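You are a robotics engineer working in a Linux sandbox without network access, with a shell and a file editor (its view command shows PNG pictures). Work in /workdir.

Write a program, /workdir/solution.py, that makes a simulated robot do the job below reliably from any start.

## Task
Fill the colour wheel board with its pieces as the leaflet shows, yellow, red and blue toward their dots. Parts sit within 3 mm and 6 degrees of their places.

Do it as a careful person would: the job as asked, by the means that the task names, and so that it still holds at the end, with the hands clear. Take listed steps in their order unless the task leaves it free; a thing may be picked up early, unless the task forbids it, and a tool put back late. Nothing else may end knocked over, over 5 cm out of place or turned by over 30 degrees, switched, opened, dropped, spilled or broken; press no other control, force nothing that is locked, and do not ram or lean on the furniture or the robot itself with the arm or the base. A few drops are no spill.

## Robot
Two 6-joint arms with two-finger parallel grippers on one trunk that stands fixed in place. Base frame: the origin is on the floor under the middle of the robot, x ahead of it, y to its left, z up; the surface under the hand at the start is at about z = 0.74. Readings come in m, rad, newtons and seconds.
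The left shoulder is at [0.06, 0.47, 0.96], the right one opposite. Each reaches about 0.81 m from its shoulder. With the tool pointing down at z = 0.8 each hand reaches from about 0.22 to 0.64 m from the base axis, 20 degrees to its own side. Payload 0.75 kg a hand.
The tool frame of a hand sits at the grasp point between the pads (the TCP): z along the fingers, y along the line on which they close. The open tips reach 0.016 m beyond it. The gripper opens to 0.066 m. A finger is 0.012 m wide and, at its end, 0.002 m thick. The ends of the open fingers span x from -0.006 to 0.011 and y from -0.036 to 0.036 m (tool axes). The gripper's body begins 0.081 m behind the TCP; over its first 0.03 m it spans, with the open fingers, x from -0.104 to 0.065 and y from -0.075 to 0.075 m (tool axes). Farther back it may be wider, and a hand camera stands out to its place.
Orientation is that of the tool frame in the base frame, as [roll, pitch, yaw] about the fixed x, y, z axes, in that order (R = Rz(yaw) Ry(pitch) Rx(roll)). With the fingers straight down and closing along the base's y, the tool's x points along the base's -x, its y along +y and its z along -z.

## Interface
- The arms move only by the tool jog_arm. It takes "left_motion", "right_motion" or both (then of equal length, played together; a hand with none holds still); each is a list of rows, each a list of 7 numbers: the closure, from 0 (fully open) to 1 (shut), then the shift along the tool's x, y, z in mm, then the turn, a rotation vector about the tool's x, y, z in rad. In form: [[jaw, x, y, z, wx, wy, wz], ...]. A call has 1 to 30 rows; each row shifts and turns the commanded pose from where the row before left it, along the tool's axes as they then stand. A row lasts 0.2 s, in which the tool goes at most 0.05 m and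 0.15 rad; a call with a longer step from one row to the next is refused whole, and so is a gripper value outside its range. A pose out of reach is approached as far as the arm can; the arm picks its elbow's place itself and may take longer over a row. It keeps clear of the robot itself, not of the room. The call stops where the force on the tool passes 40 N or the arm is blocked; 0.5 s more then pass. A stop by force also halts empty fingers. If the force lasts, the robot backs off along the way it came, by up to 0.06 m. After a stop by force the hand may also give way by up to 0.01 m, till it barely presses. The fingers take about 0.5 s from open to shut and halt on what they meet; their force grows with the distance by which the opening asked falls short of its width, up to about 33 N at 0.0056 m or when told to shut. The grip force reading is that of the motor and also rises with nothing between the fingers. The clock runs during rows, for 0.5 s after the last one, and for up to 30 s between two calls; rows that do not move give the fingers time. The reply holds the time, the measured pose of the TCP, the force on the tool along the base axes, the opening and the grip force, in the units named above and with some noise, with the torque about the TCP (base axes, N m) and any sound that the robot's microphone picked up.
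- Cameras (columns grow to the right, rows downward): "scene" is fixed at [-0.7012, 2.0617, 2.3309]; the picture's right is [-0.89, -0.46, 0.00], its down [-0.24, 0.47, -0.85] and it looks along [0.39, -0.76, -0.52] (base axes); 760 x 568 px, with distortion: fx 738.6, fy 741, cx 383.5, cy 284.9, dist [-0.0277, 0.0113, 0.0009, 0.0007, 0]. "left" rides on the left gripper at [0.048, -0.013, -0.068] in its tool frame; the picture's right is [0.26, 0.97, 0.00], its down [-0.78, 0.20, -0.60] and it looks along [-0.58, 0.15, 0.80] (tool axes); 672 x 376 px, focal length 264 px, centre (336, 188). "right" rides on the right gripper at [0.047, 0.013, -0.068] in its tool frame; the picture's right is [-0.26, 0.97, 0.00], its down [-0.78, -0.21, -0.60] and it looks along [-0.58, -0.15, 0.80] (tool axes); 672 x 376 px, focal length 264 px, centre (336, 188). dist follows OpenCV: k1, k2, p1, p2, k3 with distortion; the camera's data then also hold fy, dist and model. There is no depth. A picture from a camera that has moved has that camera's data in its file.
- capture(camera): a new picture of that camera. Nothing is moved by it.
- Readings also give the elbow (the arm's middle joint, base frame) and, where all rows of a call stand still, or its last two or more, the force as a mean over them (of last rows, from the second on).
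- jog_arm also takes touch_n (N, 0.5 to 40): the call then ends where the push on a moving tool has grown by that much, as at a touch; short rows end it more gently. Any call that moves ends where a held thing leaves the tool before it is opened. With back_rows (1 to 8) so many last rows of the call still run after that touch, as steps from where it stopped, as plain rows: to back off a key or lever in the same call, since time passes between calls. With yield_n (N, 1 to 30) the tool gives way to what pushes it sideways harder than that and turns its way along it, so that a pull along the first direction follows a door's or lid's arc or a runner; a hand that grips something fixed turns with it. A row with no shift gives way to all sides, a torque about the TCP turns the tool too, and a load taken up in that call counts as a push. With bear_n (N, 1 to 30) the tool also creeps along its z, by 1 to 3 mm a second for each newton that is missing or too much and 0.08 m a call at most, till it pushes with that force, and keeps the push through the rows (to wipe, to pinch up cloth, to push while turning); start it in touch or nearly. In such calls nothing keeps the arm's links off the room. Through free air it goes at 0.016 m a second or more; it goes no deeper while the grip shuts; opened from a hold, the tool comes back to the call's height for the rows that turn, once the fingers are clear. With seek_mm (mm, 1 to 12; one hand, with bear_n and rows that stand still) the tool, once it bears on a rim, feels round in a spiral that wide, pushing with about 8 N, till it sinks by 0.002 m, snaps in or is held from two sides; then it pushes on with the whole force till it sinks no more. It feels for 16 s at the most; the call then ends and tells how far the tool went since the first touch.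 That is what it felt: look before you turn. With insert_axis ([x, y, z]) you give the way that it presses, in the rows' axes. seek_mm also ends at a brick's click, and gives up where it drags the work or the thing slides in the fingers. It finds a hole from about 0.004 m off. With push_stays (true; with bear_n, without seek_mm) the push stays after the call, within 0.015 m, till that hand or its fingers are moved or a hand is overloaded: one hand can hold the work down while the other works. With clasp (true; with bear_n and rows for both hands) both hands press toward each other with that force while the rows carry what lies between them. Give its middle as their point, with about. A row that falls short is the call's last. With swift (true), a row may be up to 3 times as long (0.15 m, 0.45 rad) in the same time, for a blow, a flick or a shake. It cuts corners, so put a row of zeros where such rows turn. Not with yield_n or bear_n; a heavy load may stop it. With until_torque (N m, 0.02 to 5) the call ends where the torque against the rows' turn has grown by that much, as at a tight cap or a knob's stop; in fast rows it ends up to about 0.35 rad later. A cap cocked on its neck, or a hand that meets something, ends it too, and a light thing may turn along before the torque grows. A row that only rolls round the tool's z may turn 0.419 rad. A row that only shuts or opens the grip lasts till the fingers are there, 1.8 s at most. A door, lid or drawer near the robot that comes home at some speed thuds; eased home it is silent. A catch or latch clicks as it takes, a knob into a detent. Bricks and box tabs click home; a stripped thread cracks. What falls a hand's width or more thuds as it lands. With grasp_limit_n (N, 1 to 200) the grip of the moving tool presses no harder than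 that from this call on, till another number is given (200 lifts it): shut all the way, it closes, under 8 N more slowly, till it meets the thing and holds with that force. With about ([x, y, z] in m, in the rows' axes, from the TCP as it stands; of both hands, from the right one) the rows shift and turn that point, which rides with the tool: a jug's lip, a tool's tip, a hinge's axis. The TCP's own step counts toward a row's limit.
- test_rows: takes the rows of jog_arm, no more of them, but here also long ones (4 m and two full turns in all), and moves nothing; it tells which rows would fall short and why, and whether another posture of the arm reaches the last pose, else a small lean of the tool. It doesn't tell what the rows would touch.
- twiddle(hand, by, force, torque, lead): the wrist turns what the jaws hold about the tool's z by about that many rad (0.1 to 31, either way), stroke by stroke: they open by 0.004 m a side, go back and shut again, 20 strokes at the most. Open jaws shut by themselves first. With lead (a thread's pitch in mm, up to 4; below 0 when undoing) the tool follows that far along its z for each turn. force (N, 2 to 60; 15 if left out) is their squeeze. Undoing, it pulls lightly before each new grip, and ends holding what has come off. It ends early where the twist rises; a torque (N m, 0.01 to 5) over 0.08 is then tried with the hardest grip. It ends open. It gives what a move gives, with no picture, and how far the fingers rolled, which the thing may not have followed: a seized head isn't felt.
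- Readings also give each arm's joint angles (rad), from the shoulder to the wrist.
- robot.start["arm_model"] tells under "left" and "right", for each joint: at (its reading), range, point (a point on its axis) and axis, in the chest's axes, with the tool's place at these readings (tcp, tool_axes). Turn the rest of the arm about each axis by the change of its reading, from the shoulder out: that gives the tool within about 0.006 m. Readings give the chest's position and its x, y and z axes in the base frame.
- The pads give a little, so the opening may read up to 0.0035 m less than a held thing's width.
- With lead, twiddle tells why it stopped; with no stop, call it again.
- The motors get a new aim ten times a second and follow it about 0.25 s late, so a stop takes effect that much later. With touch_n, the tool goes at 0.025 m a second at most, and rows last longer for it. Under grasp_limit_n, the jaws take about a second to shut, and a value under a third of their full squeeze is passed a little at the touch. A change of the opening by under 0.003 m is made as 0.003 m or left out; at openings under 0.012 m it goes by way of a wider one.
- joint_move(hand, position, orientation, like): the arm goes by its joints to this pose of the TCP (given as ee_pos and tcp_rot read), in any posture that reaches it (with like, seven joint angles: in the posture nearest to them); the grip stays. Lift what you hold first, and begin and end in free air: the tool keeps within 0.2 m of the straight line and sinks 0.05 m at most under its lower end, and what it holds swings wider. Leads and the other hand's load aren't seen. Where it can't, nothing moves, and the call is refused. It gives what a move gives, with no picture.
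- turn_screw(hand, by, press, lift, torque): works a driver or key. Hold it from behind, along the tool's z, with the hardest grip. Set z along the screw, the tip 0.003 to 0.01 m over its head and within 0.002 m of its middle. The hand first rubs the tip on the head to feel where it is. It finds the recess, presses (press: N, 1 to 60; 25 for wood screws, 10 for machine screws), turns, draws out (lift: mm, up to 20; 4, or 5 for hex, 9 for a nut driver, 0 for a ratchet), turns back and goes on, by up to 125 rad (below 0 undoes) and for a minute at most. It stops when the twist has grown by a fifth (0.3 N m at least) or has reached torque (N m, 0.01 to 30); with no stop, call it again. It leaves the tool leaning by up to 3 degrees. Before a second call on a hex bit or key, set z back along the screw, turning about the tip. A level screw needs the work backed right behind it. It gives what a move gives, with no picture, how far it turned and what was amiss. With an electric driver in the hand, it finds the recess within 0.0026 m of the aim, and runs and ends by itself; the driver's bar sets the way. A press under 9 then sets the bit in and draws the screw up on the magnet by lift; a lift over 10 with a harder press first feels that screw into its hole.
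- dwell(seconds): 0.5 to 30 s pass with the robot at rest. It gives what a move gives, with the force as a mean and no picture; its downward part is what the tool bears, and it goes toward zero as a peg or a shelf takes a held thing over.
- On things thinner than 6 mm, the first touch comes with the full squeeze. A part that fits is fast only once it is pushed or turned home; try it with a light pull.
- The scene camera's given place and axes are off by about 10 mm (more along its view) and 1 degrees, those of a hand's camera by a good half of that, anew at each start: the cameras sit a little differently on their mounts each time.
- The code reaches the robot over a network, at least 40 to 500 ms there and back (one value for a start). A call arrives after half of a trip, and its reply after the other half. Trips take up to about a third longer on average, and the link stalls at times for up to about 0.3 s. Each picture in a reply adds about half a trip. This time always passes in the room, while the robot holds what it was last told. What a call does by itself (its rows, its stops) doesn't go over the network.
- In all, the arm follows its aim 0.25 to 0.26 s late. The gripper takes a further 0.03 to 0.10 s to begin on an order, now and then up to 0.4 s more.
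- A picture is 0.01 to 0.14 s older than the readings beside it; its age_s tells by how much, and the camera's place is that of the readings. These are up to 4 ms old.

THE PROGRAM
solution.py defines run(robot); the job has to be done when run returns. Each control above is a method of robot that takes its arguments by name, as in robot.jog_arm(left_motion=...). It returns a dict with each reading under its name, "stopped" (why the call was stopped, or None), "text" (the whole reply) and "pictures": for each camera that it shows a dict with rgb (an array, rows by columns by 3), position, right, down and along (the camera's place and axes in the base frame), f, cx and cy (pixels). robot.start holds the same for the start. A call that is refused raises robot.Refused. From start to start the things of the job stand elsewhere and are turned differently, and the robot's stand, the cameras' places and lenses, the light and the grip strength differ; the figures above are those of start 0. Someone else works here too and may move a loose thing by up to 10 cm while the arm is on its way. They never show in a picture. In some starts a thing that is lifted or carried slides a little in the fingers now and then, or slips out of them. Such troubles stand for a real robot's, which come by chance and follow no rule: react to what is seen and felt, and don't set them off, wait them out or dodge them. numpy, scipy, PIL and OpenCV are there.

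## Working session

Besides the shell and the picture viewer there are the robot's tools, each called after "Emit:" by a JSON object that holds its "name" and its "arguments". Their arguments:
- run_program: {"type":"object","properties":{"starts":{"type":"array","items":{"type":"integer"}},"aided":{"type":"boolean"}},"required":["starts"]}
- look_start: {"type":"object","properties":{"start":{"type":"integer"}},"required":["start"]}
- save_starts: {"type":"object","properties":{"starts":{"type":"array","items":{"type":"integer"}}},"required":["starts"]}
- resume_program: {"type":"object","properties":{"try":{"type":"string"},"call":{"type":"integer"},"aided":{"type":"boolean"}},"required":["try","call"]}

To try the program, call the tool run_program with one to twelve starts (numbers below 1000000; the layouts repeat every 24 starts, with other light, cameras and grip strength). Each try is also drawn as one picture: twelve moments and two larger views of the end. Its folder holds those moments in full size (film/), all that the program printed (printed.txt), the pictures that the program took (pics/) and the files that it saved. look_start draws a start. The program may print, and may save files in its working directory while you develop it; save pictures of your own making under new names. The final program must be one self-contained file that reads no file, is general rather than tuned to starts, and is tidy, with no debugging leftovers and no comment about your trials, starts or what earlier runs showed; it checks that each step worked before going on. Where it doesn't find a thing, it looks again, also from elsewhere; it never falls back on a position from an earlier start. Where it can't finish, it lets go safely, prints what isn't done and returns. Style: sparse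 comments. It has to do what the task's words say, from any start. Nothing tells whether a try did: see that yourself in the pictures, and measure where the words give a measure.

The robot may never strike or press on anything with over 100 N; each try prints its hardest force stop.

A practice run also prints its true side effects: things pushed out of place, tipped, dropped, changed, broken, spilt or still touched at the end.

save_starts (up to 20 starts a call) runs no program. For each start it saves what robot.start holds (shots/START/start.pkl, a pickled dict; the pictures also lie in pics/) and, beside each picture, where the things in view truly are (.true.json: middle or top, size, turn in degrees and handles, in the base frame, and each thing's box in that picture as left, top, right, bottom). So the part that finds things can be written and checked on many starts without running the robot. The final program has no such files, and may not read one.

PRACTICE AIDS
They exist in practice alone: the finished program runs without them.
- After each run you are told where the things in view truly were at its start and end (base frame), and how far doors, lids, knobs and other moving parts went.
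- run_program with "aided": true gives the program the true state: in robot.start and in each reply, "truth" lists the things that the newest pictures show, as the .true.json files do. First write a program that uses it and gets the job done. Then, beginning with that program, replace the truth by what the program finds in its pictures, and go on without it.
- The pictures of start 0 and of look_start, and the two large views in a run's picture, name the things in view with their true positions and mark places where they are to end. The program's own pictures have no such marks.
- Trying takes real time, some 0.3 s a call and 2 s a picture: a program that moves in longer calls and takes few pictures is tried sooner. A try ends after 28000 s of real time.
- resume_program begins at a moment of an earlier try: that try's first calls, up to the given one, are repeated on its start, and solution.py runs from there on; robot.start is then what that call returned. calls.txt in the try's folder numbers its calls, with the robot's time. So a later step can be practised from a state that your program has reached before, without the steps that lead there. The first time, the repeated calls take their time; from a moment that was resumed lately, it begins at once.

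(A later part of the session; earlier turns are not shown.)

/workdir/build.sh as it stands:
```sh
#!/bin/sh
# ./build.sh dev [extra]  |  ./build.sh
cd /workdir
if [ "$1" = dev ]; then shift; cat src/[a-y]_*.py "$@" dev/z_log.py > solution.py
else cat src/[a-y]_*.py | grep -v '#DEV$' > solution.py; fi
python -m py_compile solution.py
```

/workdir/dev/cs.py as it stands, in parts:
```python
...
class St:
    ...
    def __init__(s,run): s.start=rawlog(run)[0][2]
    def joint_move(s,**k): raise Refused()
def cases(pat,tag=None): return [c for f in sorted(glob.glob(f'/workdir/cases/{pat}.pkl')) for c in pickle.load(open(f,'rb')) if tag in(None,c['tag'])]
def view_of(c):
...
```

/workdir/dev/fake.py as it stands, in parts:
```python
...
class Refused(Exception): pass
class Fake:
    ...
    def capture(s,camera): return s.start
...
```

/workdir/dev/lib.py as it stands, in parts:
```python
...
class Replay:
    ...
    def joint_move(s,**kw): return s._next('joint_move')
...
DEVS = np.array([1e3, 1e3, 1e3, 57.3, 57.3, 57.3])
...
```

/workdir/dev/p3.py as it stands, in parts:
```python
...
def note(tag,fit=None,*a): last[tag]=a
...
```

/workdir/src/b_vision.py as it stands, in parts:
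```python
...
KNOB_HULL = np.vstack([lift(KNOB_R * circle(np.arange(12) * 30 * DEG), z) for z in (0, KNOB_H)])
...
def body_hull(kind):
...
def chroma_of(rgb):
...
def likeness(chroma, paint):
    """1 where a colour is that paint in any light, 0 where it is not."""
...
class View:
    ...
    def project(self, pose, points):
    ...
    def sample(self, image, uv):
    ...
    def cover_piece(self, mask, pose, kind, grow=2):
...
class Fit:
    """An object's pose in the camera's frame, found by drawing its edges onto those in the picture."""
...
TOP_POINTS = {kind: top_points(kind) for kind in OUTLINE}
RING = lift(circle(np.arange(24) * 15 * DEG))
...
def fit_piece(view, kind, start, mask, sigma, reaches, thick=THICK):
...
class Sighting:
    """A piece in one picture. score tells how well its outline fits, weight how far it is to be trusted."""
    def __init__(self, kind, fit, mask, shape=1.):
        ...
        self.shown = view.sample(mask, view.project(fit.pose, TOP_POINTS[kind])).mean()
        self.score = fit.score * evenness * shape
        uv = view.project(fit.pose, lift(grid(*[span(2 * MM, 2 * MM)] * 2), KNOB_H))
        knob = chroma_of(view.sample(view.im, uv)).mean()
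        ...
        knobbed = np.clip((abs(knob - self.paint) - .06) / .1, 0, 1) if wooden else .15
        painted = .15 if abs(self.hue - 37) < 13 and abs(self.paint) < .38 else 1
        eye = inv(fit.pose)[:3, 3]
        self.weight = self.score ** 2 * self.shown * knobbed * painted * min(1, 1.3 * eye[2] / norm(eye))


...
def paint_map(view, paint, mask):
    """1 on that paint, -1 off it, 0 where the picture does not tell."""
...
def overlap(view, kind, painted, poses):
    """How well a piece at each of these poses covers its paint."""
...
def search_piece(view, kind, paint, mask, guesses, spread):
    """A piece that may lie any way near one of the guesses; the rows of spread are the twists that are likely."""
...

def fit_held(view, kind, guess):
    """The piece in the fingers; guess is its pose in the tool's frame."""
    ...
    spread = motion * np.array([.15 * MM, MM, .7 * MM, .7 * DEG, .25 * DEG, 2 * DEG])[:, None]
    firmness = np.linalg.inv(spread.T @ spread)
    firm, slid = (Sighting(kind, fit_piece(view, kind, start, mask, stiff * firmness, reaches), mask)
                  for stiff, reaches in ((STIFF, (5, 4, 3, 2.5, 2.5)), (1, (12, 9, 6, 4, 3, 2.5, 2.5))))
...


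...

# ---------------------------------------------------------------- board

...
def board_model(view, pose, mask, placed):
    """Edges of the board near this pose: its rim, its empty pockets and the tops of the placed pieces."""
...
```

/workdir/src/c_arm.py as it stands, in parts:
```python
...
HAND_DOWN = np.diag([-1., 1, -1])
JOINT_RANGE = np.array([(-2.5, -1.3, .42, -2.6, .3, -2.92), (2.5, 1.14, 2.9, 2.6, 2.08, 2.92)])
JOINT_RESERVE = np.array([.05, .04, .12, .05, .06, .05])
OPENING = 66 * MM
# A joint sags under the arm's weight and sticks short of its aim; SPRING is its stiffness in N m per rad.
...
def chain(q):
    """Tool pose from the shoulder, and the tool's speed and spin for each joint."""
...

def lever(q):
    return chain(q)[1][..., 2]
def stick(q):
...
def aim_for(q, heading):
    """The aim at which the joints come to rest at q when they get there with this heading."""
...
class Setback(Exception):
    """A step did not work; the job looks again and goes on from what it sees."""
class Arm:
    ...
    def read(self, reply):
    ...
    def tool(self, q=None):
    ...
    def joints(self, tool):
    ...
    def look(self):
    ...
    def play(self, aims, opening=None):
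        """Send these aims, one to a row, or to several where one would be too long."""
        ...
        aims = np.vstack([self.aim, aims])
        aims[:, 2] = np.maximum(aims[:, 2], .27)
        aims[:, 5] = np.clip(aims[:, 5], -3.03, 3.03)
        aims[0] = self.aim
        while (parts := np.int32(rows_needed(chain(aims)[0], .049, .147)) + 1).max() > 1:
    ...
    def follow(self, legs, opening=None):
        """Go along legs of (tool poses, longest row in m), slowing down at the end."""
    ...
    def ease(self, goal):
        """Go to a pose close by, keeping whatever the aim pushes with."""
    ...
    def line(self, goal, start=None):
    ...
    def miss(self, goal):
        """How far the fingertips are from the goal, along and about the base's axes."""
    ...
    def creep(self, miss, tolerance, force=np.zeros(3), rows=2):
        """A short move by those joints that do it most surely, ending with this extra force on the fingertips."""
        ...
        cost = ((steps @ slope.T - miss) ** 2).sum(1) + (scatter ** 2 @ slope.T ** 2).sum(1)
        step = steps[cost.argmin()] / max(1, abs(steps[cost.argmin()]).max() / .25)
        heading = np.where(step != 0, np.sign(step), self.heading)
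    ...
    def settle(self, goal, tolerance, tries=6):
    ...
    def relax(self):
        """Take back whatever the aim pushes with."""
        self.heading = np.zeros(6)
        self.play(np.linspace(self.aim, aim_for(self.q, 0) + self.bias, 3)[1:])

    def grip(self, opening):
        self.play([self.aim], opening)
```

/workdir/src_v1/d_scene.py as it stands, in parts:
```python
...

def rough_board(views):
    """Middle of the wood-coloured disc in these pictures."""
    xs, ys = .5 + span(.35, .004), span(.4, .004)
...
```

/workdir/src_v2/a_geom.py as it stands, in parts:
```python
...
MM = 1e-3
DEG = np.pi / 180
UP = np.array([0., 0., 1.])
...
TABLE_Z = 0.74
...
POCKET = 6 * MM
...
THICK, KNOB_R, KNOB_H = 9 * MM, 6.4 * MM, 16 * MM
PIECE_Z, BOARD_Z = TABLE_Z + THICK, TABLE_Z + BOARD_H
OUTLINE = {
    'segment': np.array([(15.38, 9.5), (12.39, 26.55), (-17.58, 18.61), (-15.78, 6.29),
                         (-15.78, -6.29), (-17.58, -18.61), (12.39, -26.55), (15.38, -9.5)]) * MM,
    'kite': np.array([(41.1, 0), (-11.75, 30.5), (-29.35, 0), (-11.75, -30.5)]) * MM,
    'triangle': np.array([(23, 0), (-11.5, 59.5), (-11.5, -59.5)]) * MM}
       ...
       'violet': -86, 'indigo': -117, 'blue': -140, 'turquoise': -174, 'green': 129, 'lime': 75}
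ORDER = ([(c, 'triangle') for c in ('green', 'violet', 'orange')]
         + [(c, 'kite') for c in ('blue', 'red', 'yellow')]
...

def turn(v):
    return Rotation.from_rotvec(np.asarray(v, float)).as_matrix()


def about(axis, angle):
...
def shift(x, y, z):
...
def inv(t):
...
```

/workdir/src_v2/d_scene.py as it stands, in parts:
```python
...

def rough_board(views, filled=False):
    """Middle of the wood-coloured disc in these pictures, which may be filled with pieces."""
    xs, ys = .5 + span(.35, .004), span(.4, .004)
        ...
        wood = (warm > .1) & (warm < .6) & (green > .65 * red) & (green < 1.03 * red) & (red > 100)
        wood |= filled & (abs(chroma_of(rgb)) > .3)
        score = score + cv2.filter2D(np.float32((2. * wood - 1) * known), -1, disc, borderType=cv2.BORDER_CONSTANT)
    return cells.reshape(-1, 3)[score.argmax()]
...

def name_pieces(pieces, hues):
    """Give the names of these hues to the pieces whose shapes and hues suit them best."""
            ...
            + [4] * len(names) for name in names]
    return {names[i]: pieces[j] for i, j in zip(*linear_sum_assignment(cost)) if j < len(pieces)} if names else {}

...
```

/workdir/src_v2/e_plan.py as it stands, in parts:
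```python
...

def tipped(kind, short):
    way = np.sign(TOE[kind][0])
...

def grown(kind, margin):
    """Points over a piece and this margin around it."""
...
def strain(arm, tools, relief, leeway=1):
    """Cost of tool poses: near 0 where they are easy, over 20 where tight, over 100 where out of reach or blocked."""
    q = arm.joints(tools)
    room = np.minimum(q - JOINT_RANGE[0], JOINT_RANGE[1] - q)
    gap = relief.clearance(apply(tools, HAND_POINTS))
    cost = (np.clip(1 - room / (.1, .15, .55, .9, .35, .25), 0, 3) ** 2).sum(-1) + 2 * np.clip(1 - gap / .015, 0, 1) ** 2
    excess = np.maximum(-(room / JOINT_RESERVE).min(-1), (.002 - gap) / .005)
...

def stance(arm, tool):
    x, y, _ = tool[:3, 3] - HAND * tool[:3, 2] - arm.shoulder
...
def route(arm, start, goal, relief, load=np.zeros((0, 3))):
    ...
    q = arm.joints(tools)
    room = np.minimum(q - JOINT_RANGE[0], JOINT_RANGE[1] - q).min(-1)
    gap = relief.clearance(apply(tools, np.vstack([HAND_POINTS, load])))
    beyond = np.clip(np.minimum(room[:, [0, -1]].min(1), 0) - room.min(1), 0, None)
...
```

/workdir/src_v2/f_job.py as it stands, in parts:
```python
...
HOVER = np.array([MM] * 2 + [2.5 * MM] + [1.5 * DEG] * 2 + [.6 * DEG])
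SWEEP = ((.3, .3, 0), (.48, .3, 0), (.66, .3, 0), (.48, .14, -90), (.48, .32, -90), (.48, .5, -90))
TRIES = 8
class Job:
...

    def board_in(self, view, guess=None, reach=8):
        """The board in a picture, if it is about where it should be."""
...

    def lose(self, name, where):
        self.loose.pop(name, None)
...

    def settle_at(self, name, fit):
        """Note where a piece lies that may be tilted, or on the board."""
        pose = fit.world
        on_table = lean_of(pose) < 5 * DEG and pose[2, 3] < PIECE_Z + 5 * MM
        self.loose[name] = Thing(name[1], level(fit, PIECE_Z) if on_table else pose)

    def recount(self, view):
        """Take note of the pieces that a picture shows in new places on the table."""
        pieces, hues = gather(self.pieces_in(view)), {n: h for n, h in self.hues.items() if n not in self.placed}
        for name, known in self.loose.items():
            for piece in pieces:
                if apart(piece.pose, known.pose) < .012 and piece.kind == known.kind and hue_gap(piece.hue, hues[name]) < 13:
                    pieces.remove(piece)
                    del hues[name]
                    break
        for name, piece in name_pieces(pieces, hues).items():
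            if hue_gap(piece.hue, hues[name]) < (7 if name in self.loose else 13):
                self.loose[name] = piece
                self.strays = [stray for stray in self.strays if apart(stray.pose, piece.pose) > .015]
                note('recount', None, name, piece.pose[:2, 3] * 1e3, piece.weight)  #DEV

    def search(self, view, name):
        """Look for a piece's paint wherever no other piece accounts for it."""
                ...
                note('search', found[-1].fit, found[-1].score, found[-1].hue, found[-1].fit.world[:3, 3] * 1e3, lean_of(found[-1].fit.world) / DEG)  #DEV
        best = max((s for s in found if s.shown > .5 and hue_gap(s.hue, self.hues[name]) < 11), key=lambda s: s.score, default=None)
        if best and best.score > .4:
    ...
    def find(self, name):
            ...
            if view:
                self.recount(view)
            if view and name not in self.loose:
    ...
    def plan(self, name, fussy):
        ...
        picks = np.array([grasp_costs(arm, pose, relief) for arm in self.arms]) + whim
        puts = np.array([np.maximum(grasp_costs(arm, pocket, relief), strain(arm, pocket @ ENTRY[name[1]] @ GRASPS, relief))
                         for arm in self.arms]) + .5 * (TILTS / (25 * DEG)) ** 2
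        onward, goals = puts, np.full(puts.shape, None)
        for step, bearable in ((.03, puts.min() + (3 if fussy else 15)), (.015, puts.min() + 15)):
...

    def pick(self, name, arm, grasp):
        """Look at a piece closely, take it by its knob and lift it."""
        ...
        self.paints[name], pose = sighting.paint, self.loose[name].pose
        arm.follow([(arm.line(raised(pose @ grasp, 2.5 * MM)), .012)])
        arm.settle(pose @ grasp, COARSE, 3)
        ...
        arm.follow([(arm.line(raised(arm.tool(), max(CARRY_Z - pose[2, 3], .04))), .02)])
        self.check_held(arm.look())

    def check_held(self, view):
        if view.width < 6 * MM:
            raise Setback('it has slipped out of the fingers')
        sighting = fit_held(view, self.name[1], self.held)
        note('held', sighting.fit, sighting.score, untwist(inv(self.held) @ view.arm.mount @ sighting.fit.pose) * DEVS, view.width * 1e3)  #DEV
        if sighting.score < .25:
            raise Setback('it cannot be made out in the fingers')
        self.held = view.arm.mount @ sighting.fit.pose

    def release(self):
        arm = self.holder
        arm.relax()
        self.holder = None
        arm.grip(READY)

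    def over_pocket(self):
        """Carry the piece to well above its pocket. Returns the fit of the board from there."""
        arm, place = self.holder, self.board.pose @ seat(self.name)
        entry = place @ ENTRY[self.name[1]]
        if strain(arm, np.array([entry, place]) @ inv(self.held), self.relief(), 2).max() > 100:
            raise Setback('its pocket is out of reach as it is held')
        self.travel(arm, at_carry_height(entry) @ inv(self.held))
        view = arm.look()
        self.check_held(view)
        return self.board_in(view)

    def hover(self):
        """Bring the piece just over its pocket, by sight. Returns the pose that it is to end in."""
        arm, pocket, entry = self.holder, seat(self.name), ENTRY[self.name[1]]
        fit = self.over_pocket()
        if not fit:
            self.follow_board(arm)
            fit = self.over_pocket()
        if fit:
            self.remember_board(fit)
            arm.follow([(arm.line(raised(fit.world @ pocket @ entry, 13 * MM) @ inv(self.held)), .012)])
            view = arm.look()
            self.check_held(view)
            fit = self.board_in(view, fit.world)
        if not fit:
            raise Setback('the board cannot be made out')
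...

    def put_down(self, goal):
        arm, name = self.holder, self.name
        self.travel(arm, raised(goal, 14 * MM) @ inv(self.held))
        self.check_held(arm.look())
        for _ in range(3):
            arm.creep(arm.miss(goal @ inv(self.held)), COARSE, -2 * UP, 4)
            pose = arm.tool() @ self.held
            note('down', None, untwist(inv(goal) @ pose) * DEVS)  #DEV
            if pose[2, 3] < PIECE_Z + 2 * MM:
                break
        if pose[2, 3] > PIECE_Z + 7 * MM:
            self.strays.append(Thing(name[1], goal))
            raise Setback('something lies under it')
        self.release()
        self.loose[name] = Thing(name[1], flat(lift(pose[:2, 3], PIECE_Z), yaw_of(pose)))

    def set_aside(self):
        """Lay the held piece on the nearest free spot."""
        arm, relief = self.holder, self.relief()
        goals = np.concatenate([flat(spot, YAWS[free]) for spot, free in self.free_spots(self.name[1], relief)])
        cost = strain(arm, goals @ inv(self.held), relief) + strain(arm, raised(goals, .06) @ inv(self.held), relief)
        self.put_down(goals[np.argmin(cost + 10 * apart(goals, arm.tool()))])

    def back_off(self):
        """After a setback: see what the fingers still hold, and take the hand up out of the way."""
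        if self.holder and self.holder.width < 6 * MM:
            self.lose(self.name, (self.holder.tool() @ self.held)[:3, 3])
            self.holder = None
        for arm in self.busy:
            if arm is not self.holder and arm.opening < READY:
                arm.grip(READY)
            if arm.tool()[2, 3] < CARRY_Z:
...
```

```bash
cd /workdir && export OMP_NUM_THREADS=1 && python - <<'E'
def sub(s,a,b):
    assert s.count(a)==1,(s.count(a),a); return s.replace(a,b)
def between(s,a,b,new):
    i=s.index(a);return s[:i]+new+s[s.index(b,i):]
p='src/b_vision.py';s=open(p).read()
s=between(s,"    firmness = np.linalg.inv(spread.T @ spread)\n    firm, slid","# ---------------------------------------------------------------- board",'''    near = Sighting(kind, fit_piece(view, kind, start, mask, 2 * np.linalg.inv(spread.T @ spread), (12, 9, 6, 4, 3, 2.5, 2.5)), mask)
    if near.score > .65:
        return near
    paint = near.paint if likeness(near.paint, paint) > .4 else paint
    far = search_piece(view, kind, paint, mask, start, spread * np.array([1, 3, 4, 12, 2, 4])[:, None])
    cover = overlap(view, kind, paint_map(view, paint, mask), np.array([near.fit.pose, far.fit.pose]))
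    return far if far.score > near.score + .2 and cover[1] > cover[0] + .35 else near


def fit_seated(view, kind, place, paint, mask):
    """The piece near this place as if flat in its pocket, as if lying any way, and how much more speaks for the first."""
    fits = [fit_piece(view, kind, place, mask, [MM, MM, .1 * MM, .1 * DEG, .1 * DEG, DEG], (8, 6, 4, 3, 2, 2), thick)
            for thick in (THICK - POCKET, THICK)]
    sunk = Sighting(kind, max(fits, key=lambda f: f.score), mask)
    right = abs(np.angle(sunk.paint / paint)) < 20 * DEG
    free = search_piece(view, kind, sunk.paint if right and sunk.score > .2 else paint, mask, place @ shift(0, 0, 3 * MM),
                        np.diag([4 * MM] * 3 + [7 * DEG] * 3))
    heights = apply(inv(place) @ free.fit.pose, lift(OUTLINE[kind]))[:, 2]
    perched = heights.min() > -3 * MM and heights.max() > 4.5 * MM
    proof = sunk.score * right - max(.4, perched * (free.score - .1))
    note('seated', None, proof, sunk.score, untwist(inv(place) @ sunk.fit.pose)[[0, 1, 5]] * (1e3, 1e3, 57), free.score, untwist(inv(place) @ free.fit.pose) * DEVS)  #DEV
    return sunk, free, proof


''')
s=sub(s,"def fit_held(view, kind, guess):","def fit_held(view, kind, paint, guess):")
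s=sub(s,"        self.score = fit.score * evenness * shape\n","        bare = abs(self.hue - 37) < 13 and abs(self.paint) < .38\n        self.score = fit.score * evenness * shape * (.4 if bare else 1)\n")
s=sub(s,"        painted = .15 if abs(self.hue - 37) < 13 and abs(self.paint) < .38 else 1\n","")
s=sub(s,"knobbed * painted *","knobbed *")
open(p,'w').write(s)

p='src/c_arm.py';s=open(p).read()
s=sub(s,"(-2.5, -1.3, .42, -2.6, .3, -2.92)","(-2.5, -1.3, .55, -2.6, .3, -2.92)")
s=sub(s,"[.05, .04, .12, .05, .06, .05]","[.05, .075, .15, .05, .1, .05]")
s=sub(s,'''def lever(q):''','''def room_of(q):
    return np.minimum(q - JOINT_RANGE[0], JOINT_RANGE[1] - q)


def lever(q):''')
s=sub(s,'''        aims[:, 2] = np.maximum(aims[:, 2], .27)
        aims[:, 5] = np.clip(aims[:, 5], -3.03, 3.03)
''','''        aims = np.clip(aims, *AIM_RANGE)
''')
s=sub(s,"OPENING = 66","AIM_RANGE = np.array([(-3.03, -1.79, .27, -3.03, .05, -3.03), (3.03, 1.215, 3.08, 3.03, 2.19, 3.03)])\nOPENING = 66")
s=sub(s,'''        step = steps[cost.argmin()] /''','''        cost += (np.minimum(room_of(self.q + steps) - np.minimum(room_of(self.q), -JOINT_RESERVE), 0) ** 2).sum(1) / .002 ** 2
        step = steps[cost.argmin()] /''')
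s=between(s,"        self.heading = np.zeros(6)\n        self.play(np.linspace","    def grip",'''        self.heading = np.clip((self.aim - self.bias - aim_for(self.q, 0)) / stick(self.q), -.5, .5)
        self.play(np.linspace(self.aim, aim_for(self.q, self.heading) + self.bias, 3)[1:])

''')
open(p,'w').write(s)

p='src/d_scene.py';s=open(p).read()
s=sub(s,"def rough_board(views, filled=False):\n    \"\"\"Middle of the wood-coloured disc in these pictures, which may be filled with pieces.\"\"\"","def rough_board(views):\n    \"\"\"Middle of the wood-coloured disc in these pictures.\"\"\"")
s=sub(s,"        wood |= filled & (abs(chroma_of(rgb)) > .3)\n","")
s=between(s,"def name_pieces(","    return {names[i]",'''def name_pieces(pieces, hues, wanted=None):
    """Give the names of these hues to the pieces whose shapes and hues suit them best."""
    names = list(hues)
    cost = [[(hue_gap(p.hue, hues[name]) / 6) ** 2 + 99 * (p.kind != name[1]) - 4 * min(p.weight, 1.5) for p in pieces]
            + [12 if name == wanted else 4] * len(names) for name in names]
''')
open(p,'w').write(s)

p='src/e_plan.py';s=open(p).read()
s=between(s,"def tipped(","def grown(",'''def tipped(kind, angle, short=0., height=0.):
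    way = np.sign(TOE[kind][0])
    return frame(about(1, way * angle), TOE[kind] + (-way * short, 0, height)) @ frame(pos=-TOE[kind])


ENTRY = {kind: tipped(kind, 10 * DEG, short * MM, 2.3 * MM) for kind, short in (('segment', 6), ('kite', 3.5), ('triangle', 4))}
# At the edge of an arm's reach it is let go while its heel is still a little above the floor.
LANDINGS = {kind: np.array([tipped(kind, angle * DEG) for angle in (0, 3, 6)]) for kind in OUTLINE}


''')
s=sub(s,'''    q = arm.joints(tools)
    room = np.minimum(q - JOINT_RANGE[0], JOINT_RANGE[1] - q)
    gap = relief.clearance(apply(tools, HAND_POINTS))
    cost = (np.clip(1 - room / (.1, .15, .55,''','''    room, gap = room_of(arm.joints(tools)), relief.clearance(apply(tools, HAND_POINTS))
    cost = (np.clip(1 - room / (.1, .15, .45,''')
s=sub(s,"    room = np.minimum(q - JOINT_RANGE[0], JOINT_RANGE[1] - q).min(-1)\n","    room = room_of(q).min(-1)\n")
s=sub(s,'''def stance(arm, tool):''','''def landing_costs(arm, pocket, kind, grasps, relief):
    return np.array([strain(arm, pocket @ landing @ grasps, relief) + 3 * k for k, landing in enumerate(LANDINGS[kind])])


def put_costs(arm, pocket, kind, relief):
    """Cost of each grasp for putting a piece into this pocket."""
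    entry = pocket @ ENTRY[kind]
    stages = [strain(arm, tools, relief) for tools in (at_carry_height(entry) @ GRASPS, entry @ GRASPS, pocket @ GRASPS @ LOOK_BACK)]
    return np.max(stages + [landing_costs(arm, pocket, kind, GRASPS, relief).min(0)], 0) + (TILTS / (25 * DEG)) ** 2


def stance(arm, tool):''')
open(p,'w').write(s)

p='src/f_job.py';s=open(p).read()
s=sub(s,"SWEEP = (","RESTING = np.array([.7 * MM] * 2 + [1.2 * MM] + [2 * DEG] * 2 + [.8 * DEG])\nSWEEP = (")
s=between(s,"    def board_in(","    def lose(",'''    def board_in(self, view, guess=None):
        """The board in a picture, if it can be made out."""
        mask, start = self.clear_mask(view), inv(view.pose) @ (self.board.pose if guess is None else guess)
        for piece in self.loose.values():
            view.cover_piece(mask, inv(view.pose) @ piece.pose, piece.kind)
        model, sigma = board_model(view, start, mask, self.placed), [3 * MM] * 2 + [MM] + [.2 * DEG] * 2 + [DEG]
        fit = Fit(view, start, model, sigma, (8, 6, 4, 3, 2, 2))
        if fit.score < .45:
            fits = [Fit(view, start @ frame(pos=5 * MM * way), model, sigma, (6, 4, 3, 2, 2), start) for way in RING[::4]]
            fit = max([fit] + fits, key=lambda f: f.support)
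        note('board', fit, fit.support, untwist(inv(start) @ fit.pose) * DEVS)  #DEV
        return fit if fit.score > .33 and fit.support > 20 else None

''')
s=between(s,"    def settle_at(","    def search(",'''    def settle_at(self, name, fit):
        """Note where a piece lies that may be tilted, or on the board."""
        pose = fit.world
        on_table = lean_of(pose) < 5 * DEG and pose[2, 3] < PIECE_Z + 5 * MM
        self.loose[name] = Thing(name[1], level(fit, PIECE_Z) if on_table else pose)

    def recount(self, view, wanted):
        """Take note of the pieces that a picture shows in new places on the table."""
        pieces, hues = gather(self.pieces_in(view)), {n: h for n, h in self.hues.items() if n not in self.placed}
        for name, known in self.loose.items():
            for piece in pieces:
                if apart(piece.pose, known.pose) < .012 and piece.kind == known.kind and hue_gap(piece.hue, hues[name]) < 20:
                    pieces.remove(piece)
                    del hues[name]
                    break
        for name, piece in name_pieces(pieces, hues, wanted).items():
            if hue_gap(piece.hue, hues[name]) < (7 if name in self.loose else 20):
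                self.loose[name] = piece
                self.strays = [stray for stray in self.strays if apart(stray.pose, piece.pose) > .015]
                note('recount', None, name, piece.pose[:2, 3] * 1e3, piece.weight)  #DEV

''')
s=sub(s,"hue_gap(s.hue, self.hues[name]) < 11)","hue_gap(s.hue, self.hues[name]) < 18)")
s=sub(s,"self.recount(view)","self.recount(view, name)")
s=between(s,"        puts = np.array([np.maximum(grasp_costs","        onward, goals = puts","        puts = np.array([put_costs(arm, pocket, name[1], relief) for arm in self.arms])\n")
s=between(s,"    def pick(","        arm.follow([(arm.line(raised(pose @ grasp, 2.5",'''    def sight(self, view, name):
        """A loose piece in a close picture: as it was known to lie, or shifted on the table, or any way."""
        piece, kind, mask = self.loose[name], name[1], view.free()
        start, others = inv(view.pose) @ piece.pose, [p for n, p in self.standing().items() if n != name]

        def merit(sighting):
            alone = all(apart(sighting.fit.world, other.pose) > .012 or abs(sighting.fit.world - other.pose)[2, 3] > .005 for other in others)
            return sighting.score * (alone and sighting.kind == kind and sighting.shown > .4 and hue_gap(sighting.hue, self.hues[name]) < 20)

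        tilt = DEG + lean_of(piece.pose) / 2
        seen = [Sighting(kind, fit_piece(view, kind, start, mask, [4 * MM] * 3 + [tilt, tilt, 5 * DEG], (12, 8, 5, 3, 2, 1.5)), mask)]
        if piece.pose[2, 3] == PIECE_Z and merit(seen[0]) < .7:
            seen += self.pieces_in(view, piece.pose[:2, 3], (.03, .03))
        best = max(seen, key=merit)
        if merit(best) < .7:
            free = search_piece(view, kind, self.paints[name], mask, start, np.diag([5 * MM] * 3 + [8 * DEG] * 3))
            best = free if merit(free) > merit(best) + .2 else best
        note('pick', best.fit, len(seen), best in seen, merit(best), best.hue - self.hues[name], untwist(inv(piece.pose) @ best.fit.world) * DEVS)  #DEV
        if merit(best) < .33:
            self.lose(name, piece.pose[:3, 3])
            raise Setback('it is not where it was')
        return best

    def pick(self, name, arm, grasp):
        """Look at a piece closely, take it by its knob and lift it."""
        piece = self.loose[name]
        self.travel(arm, piece.pose @ grasp @ LOOK_BACK, READY)
        sighting = self.sight(arm.look(), name)
        self.settle_at(name, sighting.fit)
        change = untwist(inv(piece.pose) @ self.loose[name].pose)
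        if norm(change[:3]) > 12 * MM or norm(change[3:]) > 15 * DEG:
            raise Setback('it does not lie as it did')
        if sighting.score > .5 and piece in self.landmarks and norm(change[:3]) < 6 * MM:
            piece.fits.append(sighting.fit)
        calibrate(self.arms, self.landmarks)
        self.settle_at(name, sighting.fit)
        self.paints[name], pose = sighting.paint, self.loose[name].pose
''')
s=between(s,"    def check_held(","    def put_down(",'''    def check_held(self, view):
        """See how the piece sits in the fingers; False if it has turned in them."""
        if view.width < 6 * MM:
            raise Setback('it has slipped out of the fingers')
        sighting = fit_held(view, self.name[1], self.paints[self.name], self.held)
        change = untwist(inv(self.held) @ view.arm.mount @ sighting.fit.pose)
        note('held', sighting.fit, sighting.score, change * DEVS, view.width * 1e3)  #DEV
        if sighting.score > .28:
            self.held = view.arm.mount @ sighting.fit.pose
        return sighting.score > .28 and norm(change[3:]) < 10 * DEG

    def look_held(self):
        view = self.holder.look()
        if not self.check_held(view):
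            raise Setback('it does not sit in the fingers as it did')
        return view

    def release(self):
        arm = self.holder
        arm.relax()
        self.holder = None
        arm.grip(READY)

    def hover(self):
        """Bring the piece just over its pocket, by sight. Returns the pose that it is to end in."""
        arm, board, entry = self.holder, self.board.pose, seat(self.name) @ ENTRY[self.name[1]]
        if strain(arm, board @ entry @ inv(self.held), self.relief(), 2) > 100:
            raise Setback('its pocket is out of reach as it is held')
        self.travel(arm, at_carry_height(board @ entry) @ inv(self.held))
        if fit := self.board_in(self.look_held()):
            board = fit.world
            self.board.fits += [fit] * (fit.score > .45)
        arm.follow([(arm.line(raised(board @ entry, 13 * MM) @ inv(self.held)), .012)])
        if fit := self.board_in(self.look_held(), board):
            board = fit.world
        arm.settle(raised(board @ entry, 7.5 * MM) @ inv(self.held), HOVER, 4)
        return board @ seat(self.name)

    def enter(self, place):
        """Toe into the pocket, along it to its end, and down flat. True if the piece then lies on its floor."""
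        arm, held, kind = self.holder, self.held, self.name[1]
        toe, way = TOE[kind], np.sign(TOE[kind][0])
        push = way * place[:3, 0]

        def off(pose):
            return inv(pose) @ arm.tool() @ held

        def toe_off():
            """How far the toe is beyond, beside and above its place."""
            return (apply(off(place), toe[None])[0] - toe) * (way, 1, 1)

        def step(tag):  #DEV
            note(tag, None, toe_off() * 1e3, untwist(off(place))[2:] * DEVS[2:], arm.q.round(3).tolist()[1:5] * (tag == 'level'))  #DEV

        step('above')  #DEV
        for _ in range(3):
            arm.creep(arm.miss(place @ ENTRY[kind] @ inv(held)), FINE, rows=4)
            step('entry')  #DEV
            if toe_off()[2] < POCKET - 2.4 * MM:
                break
        if toe_off()[2] > POCKET - .8 * MM:
            return False
        for _ in range(3):
            ahead, _, height = toe_off()
            arm.creep(np.r_[max(-ahead, 0) * push - max(height - 2.5 * MM, 0) * UP, 0, 0, 0], FINE * (1, 1, .7, 2, 2, 1), 1.2 * push, 4)
            step('slid')  #DEV
            if toe_off()[0] > -MM:
                break
        if not -2.5 * MM < toe_off()[0] < 4.5 * MM:
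            return False
        landing = place @ LANDINGS[kind][landing_costs(arm, place, kind, inv(held), self.relief()).argmin()]
        arm.ease(landing @ shift(way * toe_off()[0], toe_off()[1], 0) @ inv(held))
        step('level')  #DEV
        for _ in range(4):
            height = off(landing)[2, 3]
            if height < 1.2 * MM and lean_of(off(landing)) < 3 * DEG:
                break
            arm.creep(np.r_[0, 0, -max(height, 0), arm.miss(landing @ inv(held))[3:5], 0], FINE, -1.5 * UP, 3)
            step('press')  #DEV
        if off(landing)[2, 3] > 3.6 * MM:
            return False
        if kind != 'segment':
            # The hexagon has play, so its pieces are set straight just above its floor.
            arm.relax()
            arm.settle(landing @ shift(.4 * MM, 0, 1.5 * MM) @ inv(held), RESTING, 5)
            step('rest')  #DEV
        return True

    def insert(self):
        name, arm = self.name, self.holder
        for _ in range(3):
            place = self.hover()
            if self.enter(place):
                break
            arm.relax()
        else:
            self.doubtful = True
            raise Setback('it does not go into its pocket')
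        self.release()
        self.placed[name], self.inspected = Thing(name[1], seat(name)), False
        self.doubtful |= name == HEXAGON[-1]
        arm.follow([(arm.line(place @ inv(self.held) @ LOOK_BACK), .015)])
        if not self.check_seated(name, self.board_in(arm.look(), place @ inv(seat(name))), 2.1 * MM):
            raise Setback('it does not lie as it should in its pocket')

    def glances(self, name):
        for yaw in (0, -75, 75):
            if view := self.look_at((self.board.pose @ seat(name))[:3, 3], .17, yaw):
                yield self.board_in(view)

    def check_seated(self, name, first, play):
        """Judge a placed piece by this fit of the board, and from more sides if in doubt. If not seated it counts as loose."""
        offsets, perches, proof = [], [], 0
        for fit in filter(None, itertools.chain([first], self.glances(name))):
            view, place = fit.view, fit.pose @ seat(name)
            mask = view.free()
            for other, piece in self.placed.items():
                if other != name:
                    view.cover(mask, fit.pose @ piece.pose, KNOB_HULL)
            if view.sample(mask, view.project(place, TOP_POINTS[name[1]])).mean() < .6:
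                continue
            sunk, free, more = fit_seated(view, name[1], place, self.paints[name], mask)
            proof += more
            offsets.append(untwist(inv(place) @ sunk.fit.pose))
            perches += [inv(place) @ free.fit.pose] * (free.score > .35)
            offset = np.median(offsets, 0)
            if proof > 0 and norm(offset[:2]) < (play if name in HEXAGON else 4 * MM) and abs(offset[5]) < 4 * DEG:
                self.placed[name].pose = seat(name) @ twist(offset * (name in HEXAGON))
                return True
        if not offsets:
            return True
        pocket = self.board.pose @ self.placed.pop(name).pose
        self.lose(name, pocket[:3, 3])
        if proof > 0 or perches:
            corners = [apply(pose, body_hull(name[1])) for pose in perches]
            spread = [sum(norm(a - b) for b in corners) for a in corners]
            self.loose[name] = Thing(name[1], self.board.pose @ seat(name) @ (twist(offset) if proof > 0 else perches[np.argmin(spread)]))
        return False

    def inspect(self):
        """Look the whole board over from several sides."""
        self.doubtful, self.inspected = False, True
        views = [self.look_at(self.board.pose[:3, 3] + (-.02 * (side == 0), .03 * side, 0), .2, -80 * side) for side in (1, -1, 0)]
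        fits = list(filter(None, map(self.board_in, filter(None, views))))
        for name in list(self.placed):
            steepest = min(fits, key=lambda f: norm((f.pose @ seat(name))[:3, 3]), default=None)
            if self.failures[name] < TRIES - 2 and not self.check_seated(name, steepest, 2.4 * MM):
                self.failures[name] += 2
                print(f'{" ".join(name).capitalize()}: it does not lie as it should in its pocket.')

''')
s=sub(s,"        self.check_held(arm.look())\n\n    def check_held","        self.look_held()\n\n    def check_held")
s=between(s,"    def put_down(","    def back_off(",'''    def put_down(self, goal):
        arm, name = self.holder, self.name
        self.travel(arm, raised(goal, 14 * MM) @ inv(self.held))
        before = self.held
        if not self.check_held(arm.look()):
            goal = goal @ inv(before) @ self.held
            goal = raised(goal, TABLE_Z - apply(goal, body_hull(name[1]))[:, 2].min())
        for _ in range(3):
            arm.creep(arm.miss(goal @ inv(self.held)), COARSE, -2 * UP, 4)
            pose = arm.tool() @ self.held
            note('down', None, untwist(inv(goal) @ pose) * DEVS)  #DEV
            if pose[2, 3] < goal[2, 3] + 2 * MM:
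                break
        if pose[2, 3] > goal[2, 3] + 7 * MM:
            self.strays.append(Thing(name[1], goal))
            raise Setback('something lies under it')
        self.release()
        self.loose[name] = Thing(name[1], flat(lift(pose[:2, 3], PIECE_Z), yaw_of(pose)))

    def set_aside(self):
        """Lay the held piece on the nearest free spot, as level as the hand can."""
        arm, relief, kind = self.holder, self.relief(), self.name[1]
        turns = frame((TURNS @ self.held[:3, :3]).reshape(-1, 3, 3))
        turns = turns[lean_of(turns) < lean_of(turns).min() + 25 * DEG]
        turns[:, 2, 3] = TABLE_Z - apply(turns, body_hull(kind))[..., 2].min(1)
        steps = np.round(yaw_of(turns) / YAWS[1]) % len(YAWS)
        goals = np.concatenate([shift(*spot[:2], 0) @ turns[np.isin(steps, free)] for spot, free in self.free_spots(kind, relief)])
        cost = sum(strain(arm, raised(goals, z) @ inv(self.held), relief) for z in (0, .06))
        self.put_down(goals[np.argmin(cost + 10 * apart(goals, arm.tool()) + 30 * lean_of(goals))])

''')
open(p,'w').write(s)
p='src/a_geom.py';s=open(p).read()
s=between(s,"ORDER = (","\n\ndef turn(",'''HEXAGON = [(c, 'triangle') for c in ('green', 'violet', 'orange')] + [(c, 'kite') for c in ('blue', 'red', 'yellow')]
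ORDER = HEXAGON + [(c, 'segment') for c in ('blue', 'red', 'yellow', 'green', 'violet', 'orange',
                                            'lime', 'turquoise', 'indigo', 'magenta', 'vermilion', 'amber')]
''')
open(p,'w').write(s)
E
./build.sh dev; cat dev/p3.py dev/p6.py dev/fake.py
```

```text
from fake import *
import lib
last={}
def note(tag,fit=None,*a): last[tag]=a
lib.note=note
B=pickle.load(open('dev/g1.pkl','rb'))
CEN={'segment':-1.1,'kite':5.85,'triangle':5.75}
def why(j,n,pose):
    relief=j.relief(n);pocket=j.board.pose@seat(n)
    a=np.array([grasp_costs(arm,pocket,relief) for arm in j.arms]);b=np.array([strain(arm,pocket@ENTRY[n[1]]@GRASPS,relief) for arm in j.arms])
    p=np.array([grasp_costs(arm,pose,relief) for arm in j.arms])
    return f' [{n} {(pose-j.board.pose)[:2,3]} pick {p.min():.0f} seat {a.min():.0f} entry {b.min():.0f} both {np.maximum(a,b).min():.0f}] '
for n in map(int,sys.argv[1:]):
    f=Fake(n);j=Job(f);j.board=Thing('board',flat(lift(B[n][:2,3],BOARD_Z),0));j.leaflet=Leaflet(flat(j.board.pose[:3,3]+(.135,-.015,-BOARD_H),0),.04)
    for p in glob.glob(f'shots/{n}/pics/*.true.json'):
        for t in json.load(open(p))['things']:
            nm=tuple(t['name'].split())
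            if nm in ORDER: j.loose[nm]=Thing(nm[1],flat(lift(t['centre'][:2],PIECE_Z),(t['yaw']+90)*DEG)@shift(-CEN[nm[1]]*MM,0,0))
    j.ground=cv2.convexHull(np.float32(np.vstack([apply(p.pose,lift(OUTLINE[p.kind])) for p in j.loose.values()]+[apply(j.board.pose,BOARD_HULL)])[:,:2]))
    o=[];t=time.time();k=len(j.loose);worst=0
    for nm in ORDER:
        if nm in j.loose:
            pose=j.loose[nm].pose
            try:
                for m in range(5):
                    a,g,goal=j.plan(nm,m==0);w=last['plan'][2];worst=max(worst,abs(w[1]))
                    if goal is None: break
                    j.loose[nm].pose=goal
                o.append(str(m)+(f'({w[0]:.0f},{w[1]:.0f})' if w[0]>20 else ''))
            except Setback as e: o.append(why(j,nm,pose))
        j.placed[nm]=Thing(nm[1],seat(nm));j.loose.pop(nm,0)
    print(n,k,j.board.pose[:2,3],''.join(o),round(worst),round(time.time()-t),flush=True)
from cs import *
import lib
for run in ('013_start21','013_start14','013_start6','013_start0','013_start5','013_start18'):
    C=cases(run,'pick');arms=[arm_of([c for c in C if c['hand']==h][-1]) for h in('left','right')]
    name=('yellow','segment');board=flat((.545,0,BOARD_Z),0)
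    relief=Relief(board,[Thing(n[1],board@seat(n)) for n in ORDER[:ORDER.index(name)]],Leaflet(flat(board[:3,3]+(.135,-.015,-BOARD_H),0)));pocket=board@seat(name)
    for arm in arms:
        print(run,arm.hand,(arm.errors[:12]*1e3).round())
        if run[9:] not in('21','14'): continue
        for t in(-43,-46,-49,-52,-55):
            Y=np.arange(72)*5*DEG;t*=DEG
            G=frame(about(2,Y)@about(1,t)@HAND_DOWN,(3+5*abs(np.sin(t))+5*np.cos(t))*UP*MM)@frame(pos=-PINCH)
            T=np.array([pocket@G,pocket@G@LOOK_BACK,at_carry_height(pocket)@G,pocket@ENTRY['segment']@G])
            q=arm.joints(T);P=apply(T,HAND_POINTS);g=np.minimum(P[...,2]-relief.under(P),relief.leaflet.distance(P)-.008).min(-1)
            m=np.minimum((1.2-q[...,1]).min(0)*.2,g.min(0)+.003)-(q[...,2].min(0)<.25);k=m.argmax()
            print('   ',round(t/DEG),k*5,'q1',q[:,k,1].round(3),'q2',q[:,k,2].round(2),'gap',(g[:,k]*1e3).round(1),HAND_POINTS[(P[3,k,:,2]-relief.under(P[3,k])).argmin()]*1e3)
from lib import *
class Refused(Exception): pass
class Fake:
    """kinematic stand-in: follows the command exactly, returns the start picture"""
    Refused=Refused
    def __init__(s,n):
        s.start=pickle.load(open(f'/workdir/shots/{n}/start.pkl','rb'));s.C={h:chain(Arm(s,h).aim)[0] for h in('left','right')};s.r=dict(s.start);s.rows=0;s.sh={h:Arm(s,h).shoulder for h in s.C}
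    def capture(s,camera): return s.start
    def jog_arm(s,**kw):
        h='left' if 'left_motion' in kw else 'right'
        for row in kw[h+'_motion']:
            assert norm(row[1:4])<=50 and norm(row[4:])<=.15
            s.C[h]=s.C[h]@twist(np.array(row[1:])*(1e-3,1e-3,1e-3,1,1,1));s.rows+=1
        s.r[h+'_ee_pos']=list(s.C[h][:3,3]+s.sh[h]);s.r[h+'_tcp_rot']=list(Rotation.from_matrix(s.C[h][:3,:3]).as_euler('xyz'));return s.r
if __name__=='__main__':
    B=pickle.load(open('dev/g1.pkl','rb'))
    for n in range(24):
        f=Fake(n);j=Job(f);t=time.time();V,c=j.survey();print(n,(j.board.pose-B[n])[:2,3]*1000,f.rows,round(time.time()-t,1))
        if n==0:
            for a in V:
                for v in V[a]: print(v.q,a.tool(v.q)[:3,3],stance(a,a.tool(v.q))[3:5]/DEG)
```

```bash
cd /workdir && export OMP_NUM_THREADS=1 && python - <<'E'
s=open('dev/fake.py').read()
s=s.replace("    def capture(s,camera)","    def joint_move(s,**k): raise Refused()\n    def capture(s,camera)")
open('dev/fake.py','w').write(s)
s=open('dev/p3.py').read()
s=s.replace("w[0]>20","w[0]>16")
open('dev/p3.py','w').write(s)
E
(python dev/p3.py 14 $(seq 0 10) > v/o1.txt 2>&1 & python dev/p3.py 21 11 12 13 15 16 17 18 19 20 22 23 > v/o2.txt 2>&1; wait); cat v/o1.txt v/o2.txt
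```

```text
14 16 [ 0.55 -0.03] 0001100110110011 49 36
0 16 [ 0.44 -0.11] 01110 [('red', 'segment') [ 0.19 -0.27] pick 145 seat 0 entry 0 both 0] 1000000001 25 21
1 16 [ 0.49 -0.04] 0000001101000001 36 10
2 16 [0.5  0.01] 0000101101000001 40 24
3 16 [ 0.51 -0.04] 0011001101000000 40 15
4 16 [0.48 0.05] 0000000101000000 31 5
5 16 [0.49 0.05] 100 [('yellow', 'kite') [0.24 0.23] pick 181 seat 1 entry 0 both 1] 001100000000 36 18
6 16 [0.55 0.06] 0100101101000011(34,-43) 43 20
7 16 [ 0.53 -0.07] 0011001100100001 36 13
8 16 [0.44 0.03] 0000100100000000 25 6
9 16 [0.49 0.02] 0001101100000001 36 15
10 16 [ 0.45 -0.  ] 0000000101100001 31 15
21 16 [ 0.55 -0.01] 0000101(38,-46)101000001 46 15
11 16 [ 0.48 -0.06] 0010000001000000 40 9
12 16 [0.5  0.02] 0000100101000001 36 14
13 16 [0.5  0.06] 0000100100000000 36 4
15 16 [0.49 0.05] 1000100100000000 36 9
16 16 [0.52 0.07] 1000100100000000 36 9
17 16 [0.45 0.09] 0000000100000000 31 4
18 16 [ 0.52 -0.01] 0 [('orange', 'triangle') [ 0.07 -0.11] pick 138 seat 1 entry 0 both 1] 00100101000001 40 23
19 16 [0.5  0.05] 0000101100000001 36 12
20 16 [0.45 0.01] 0001000101000001 25 12
22 16 [0.38 0.05] 00000001000(29,-40)00000 40 17
23 16 [ 0.42 -0.09] 0011001001000001 36 23
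```

```bash
cd /workdir && ./build.sh dev && rm -rf src_v3 && cp -r src src_v3
```

```text
(no output)
```

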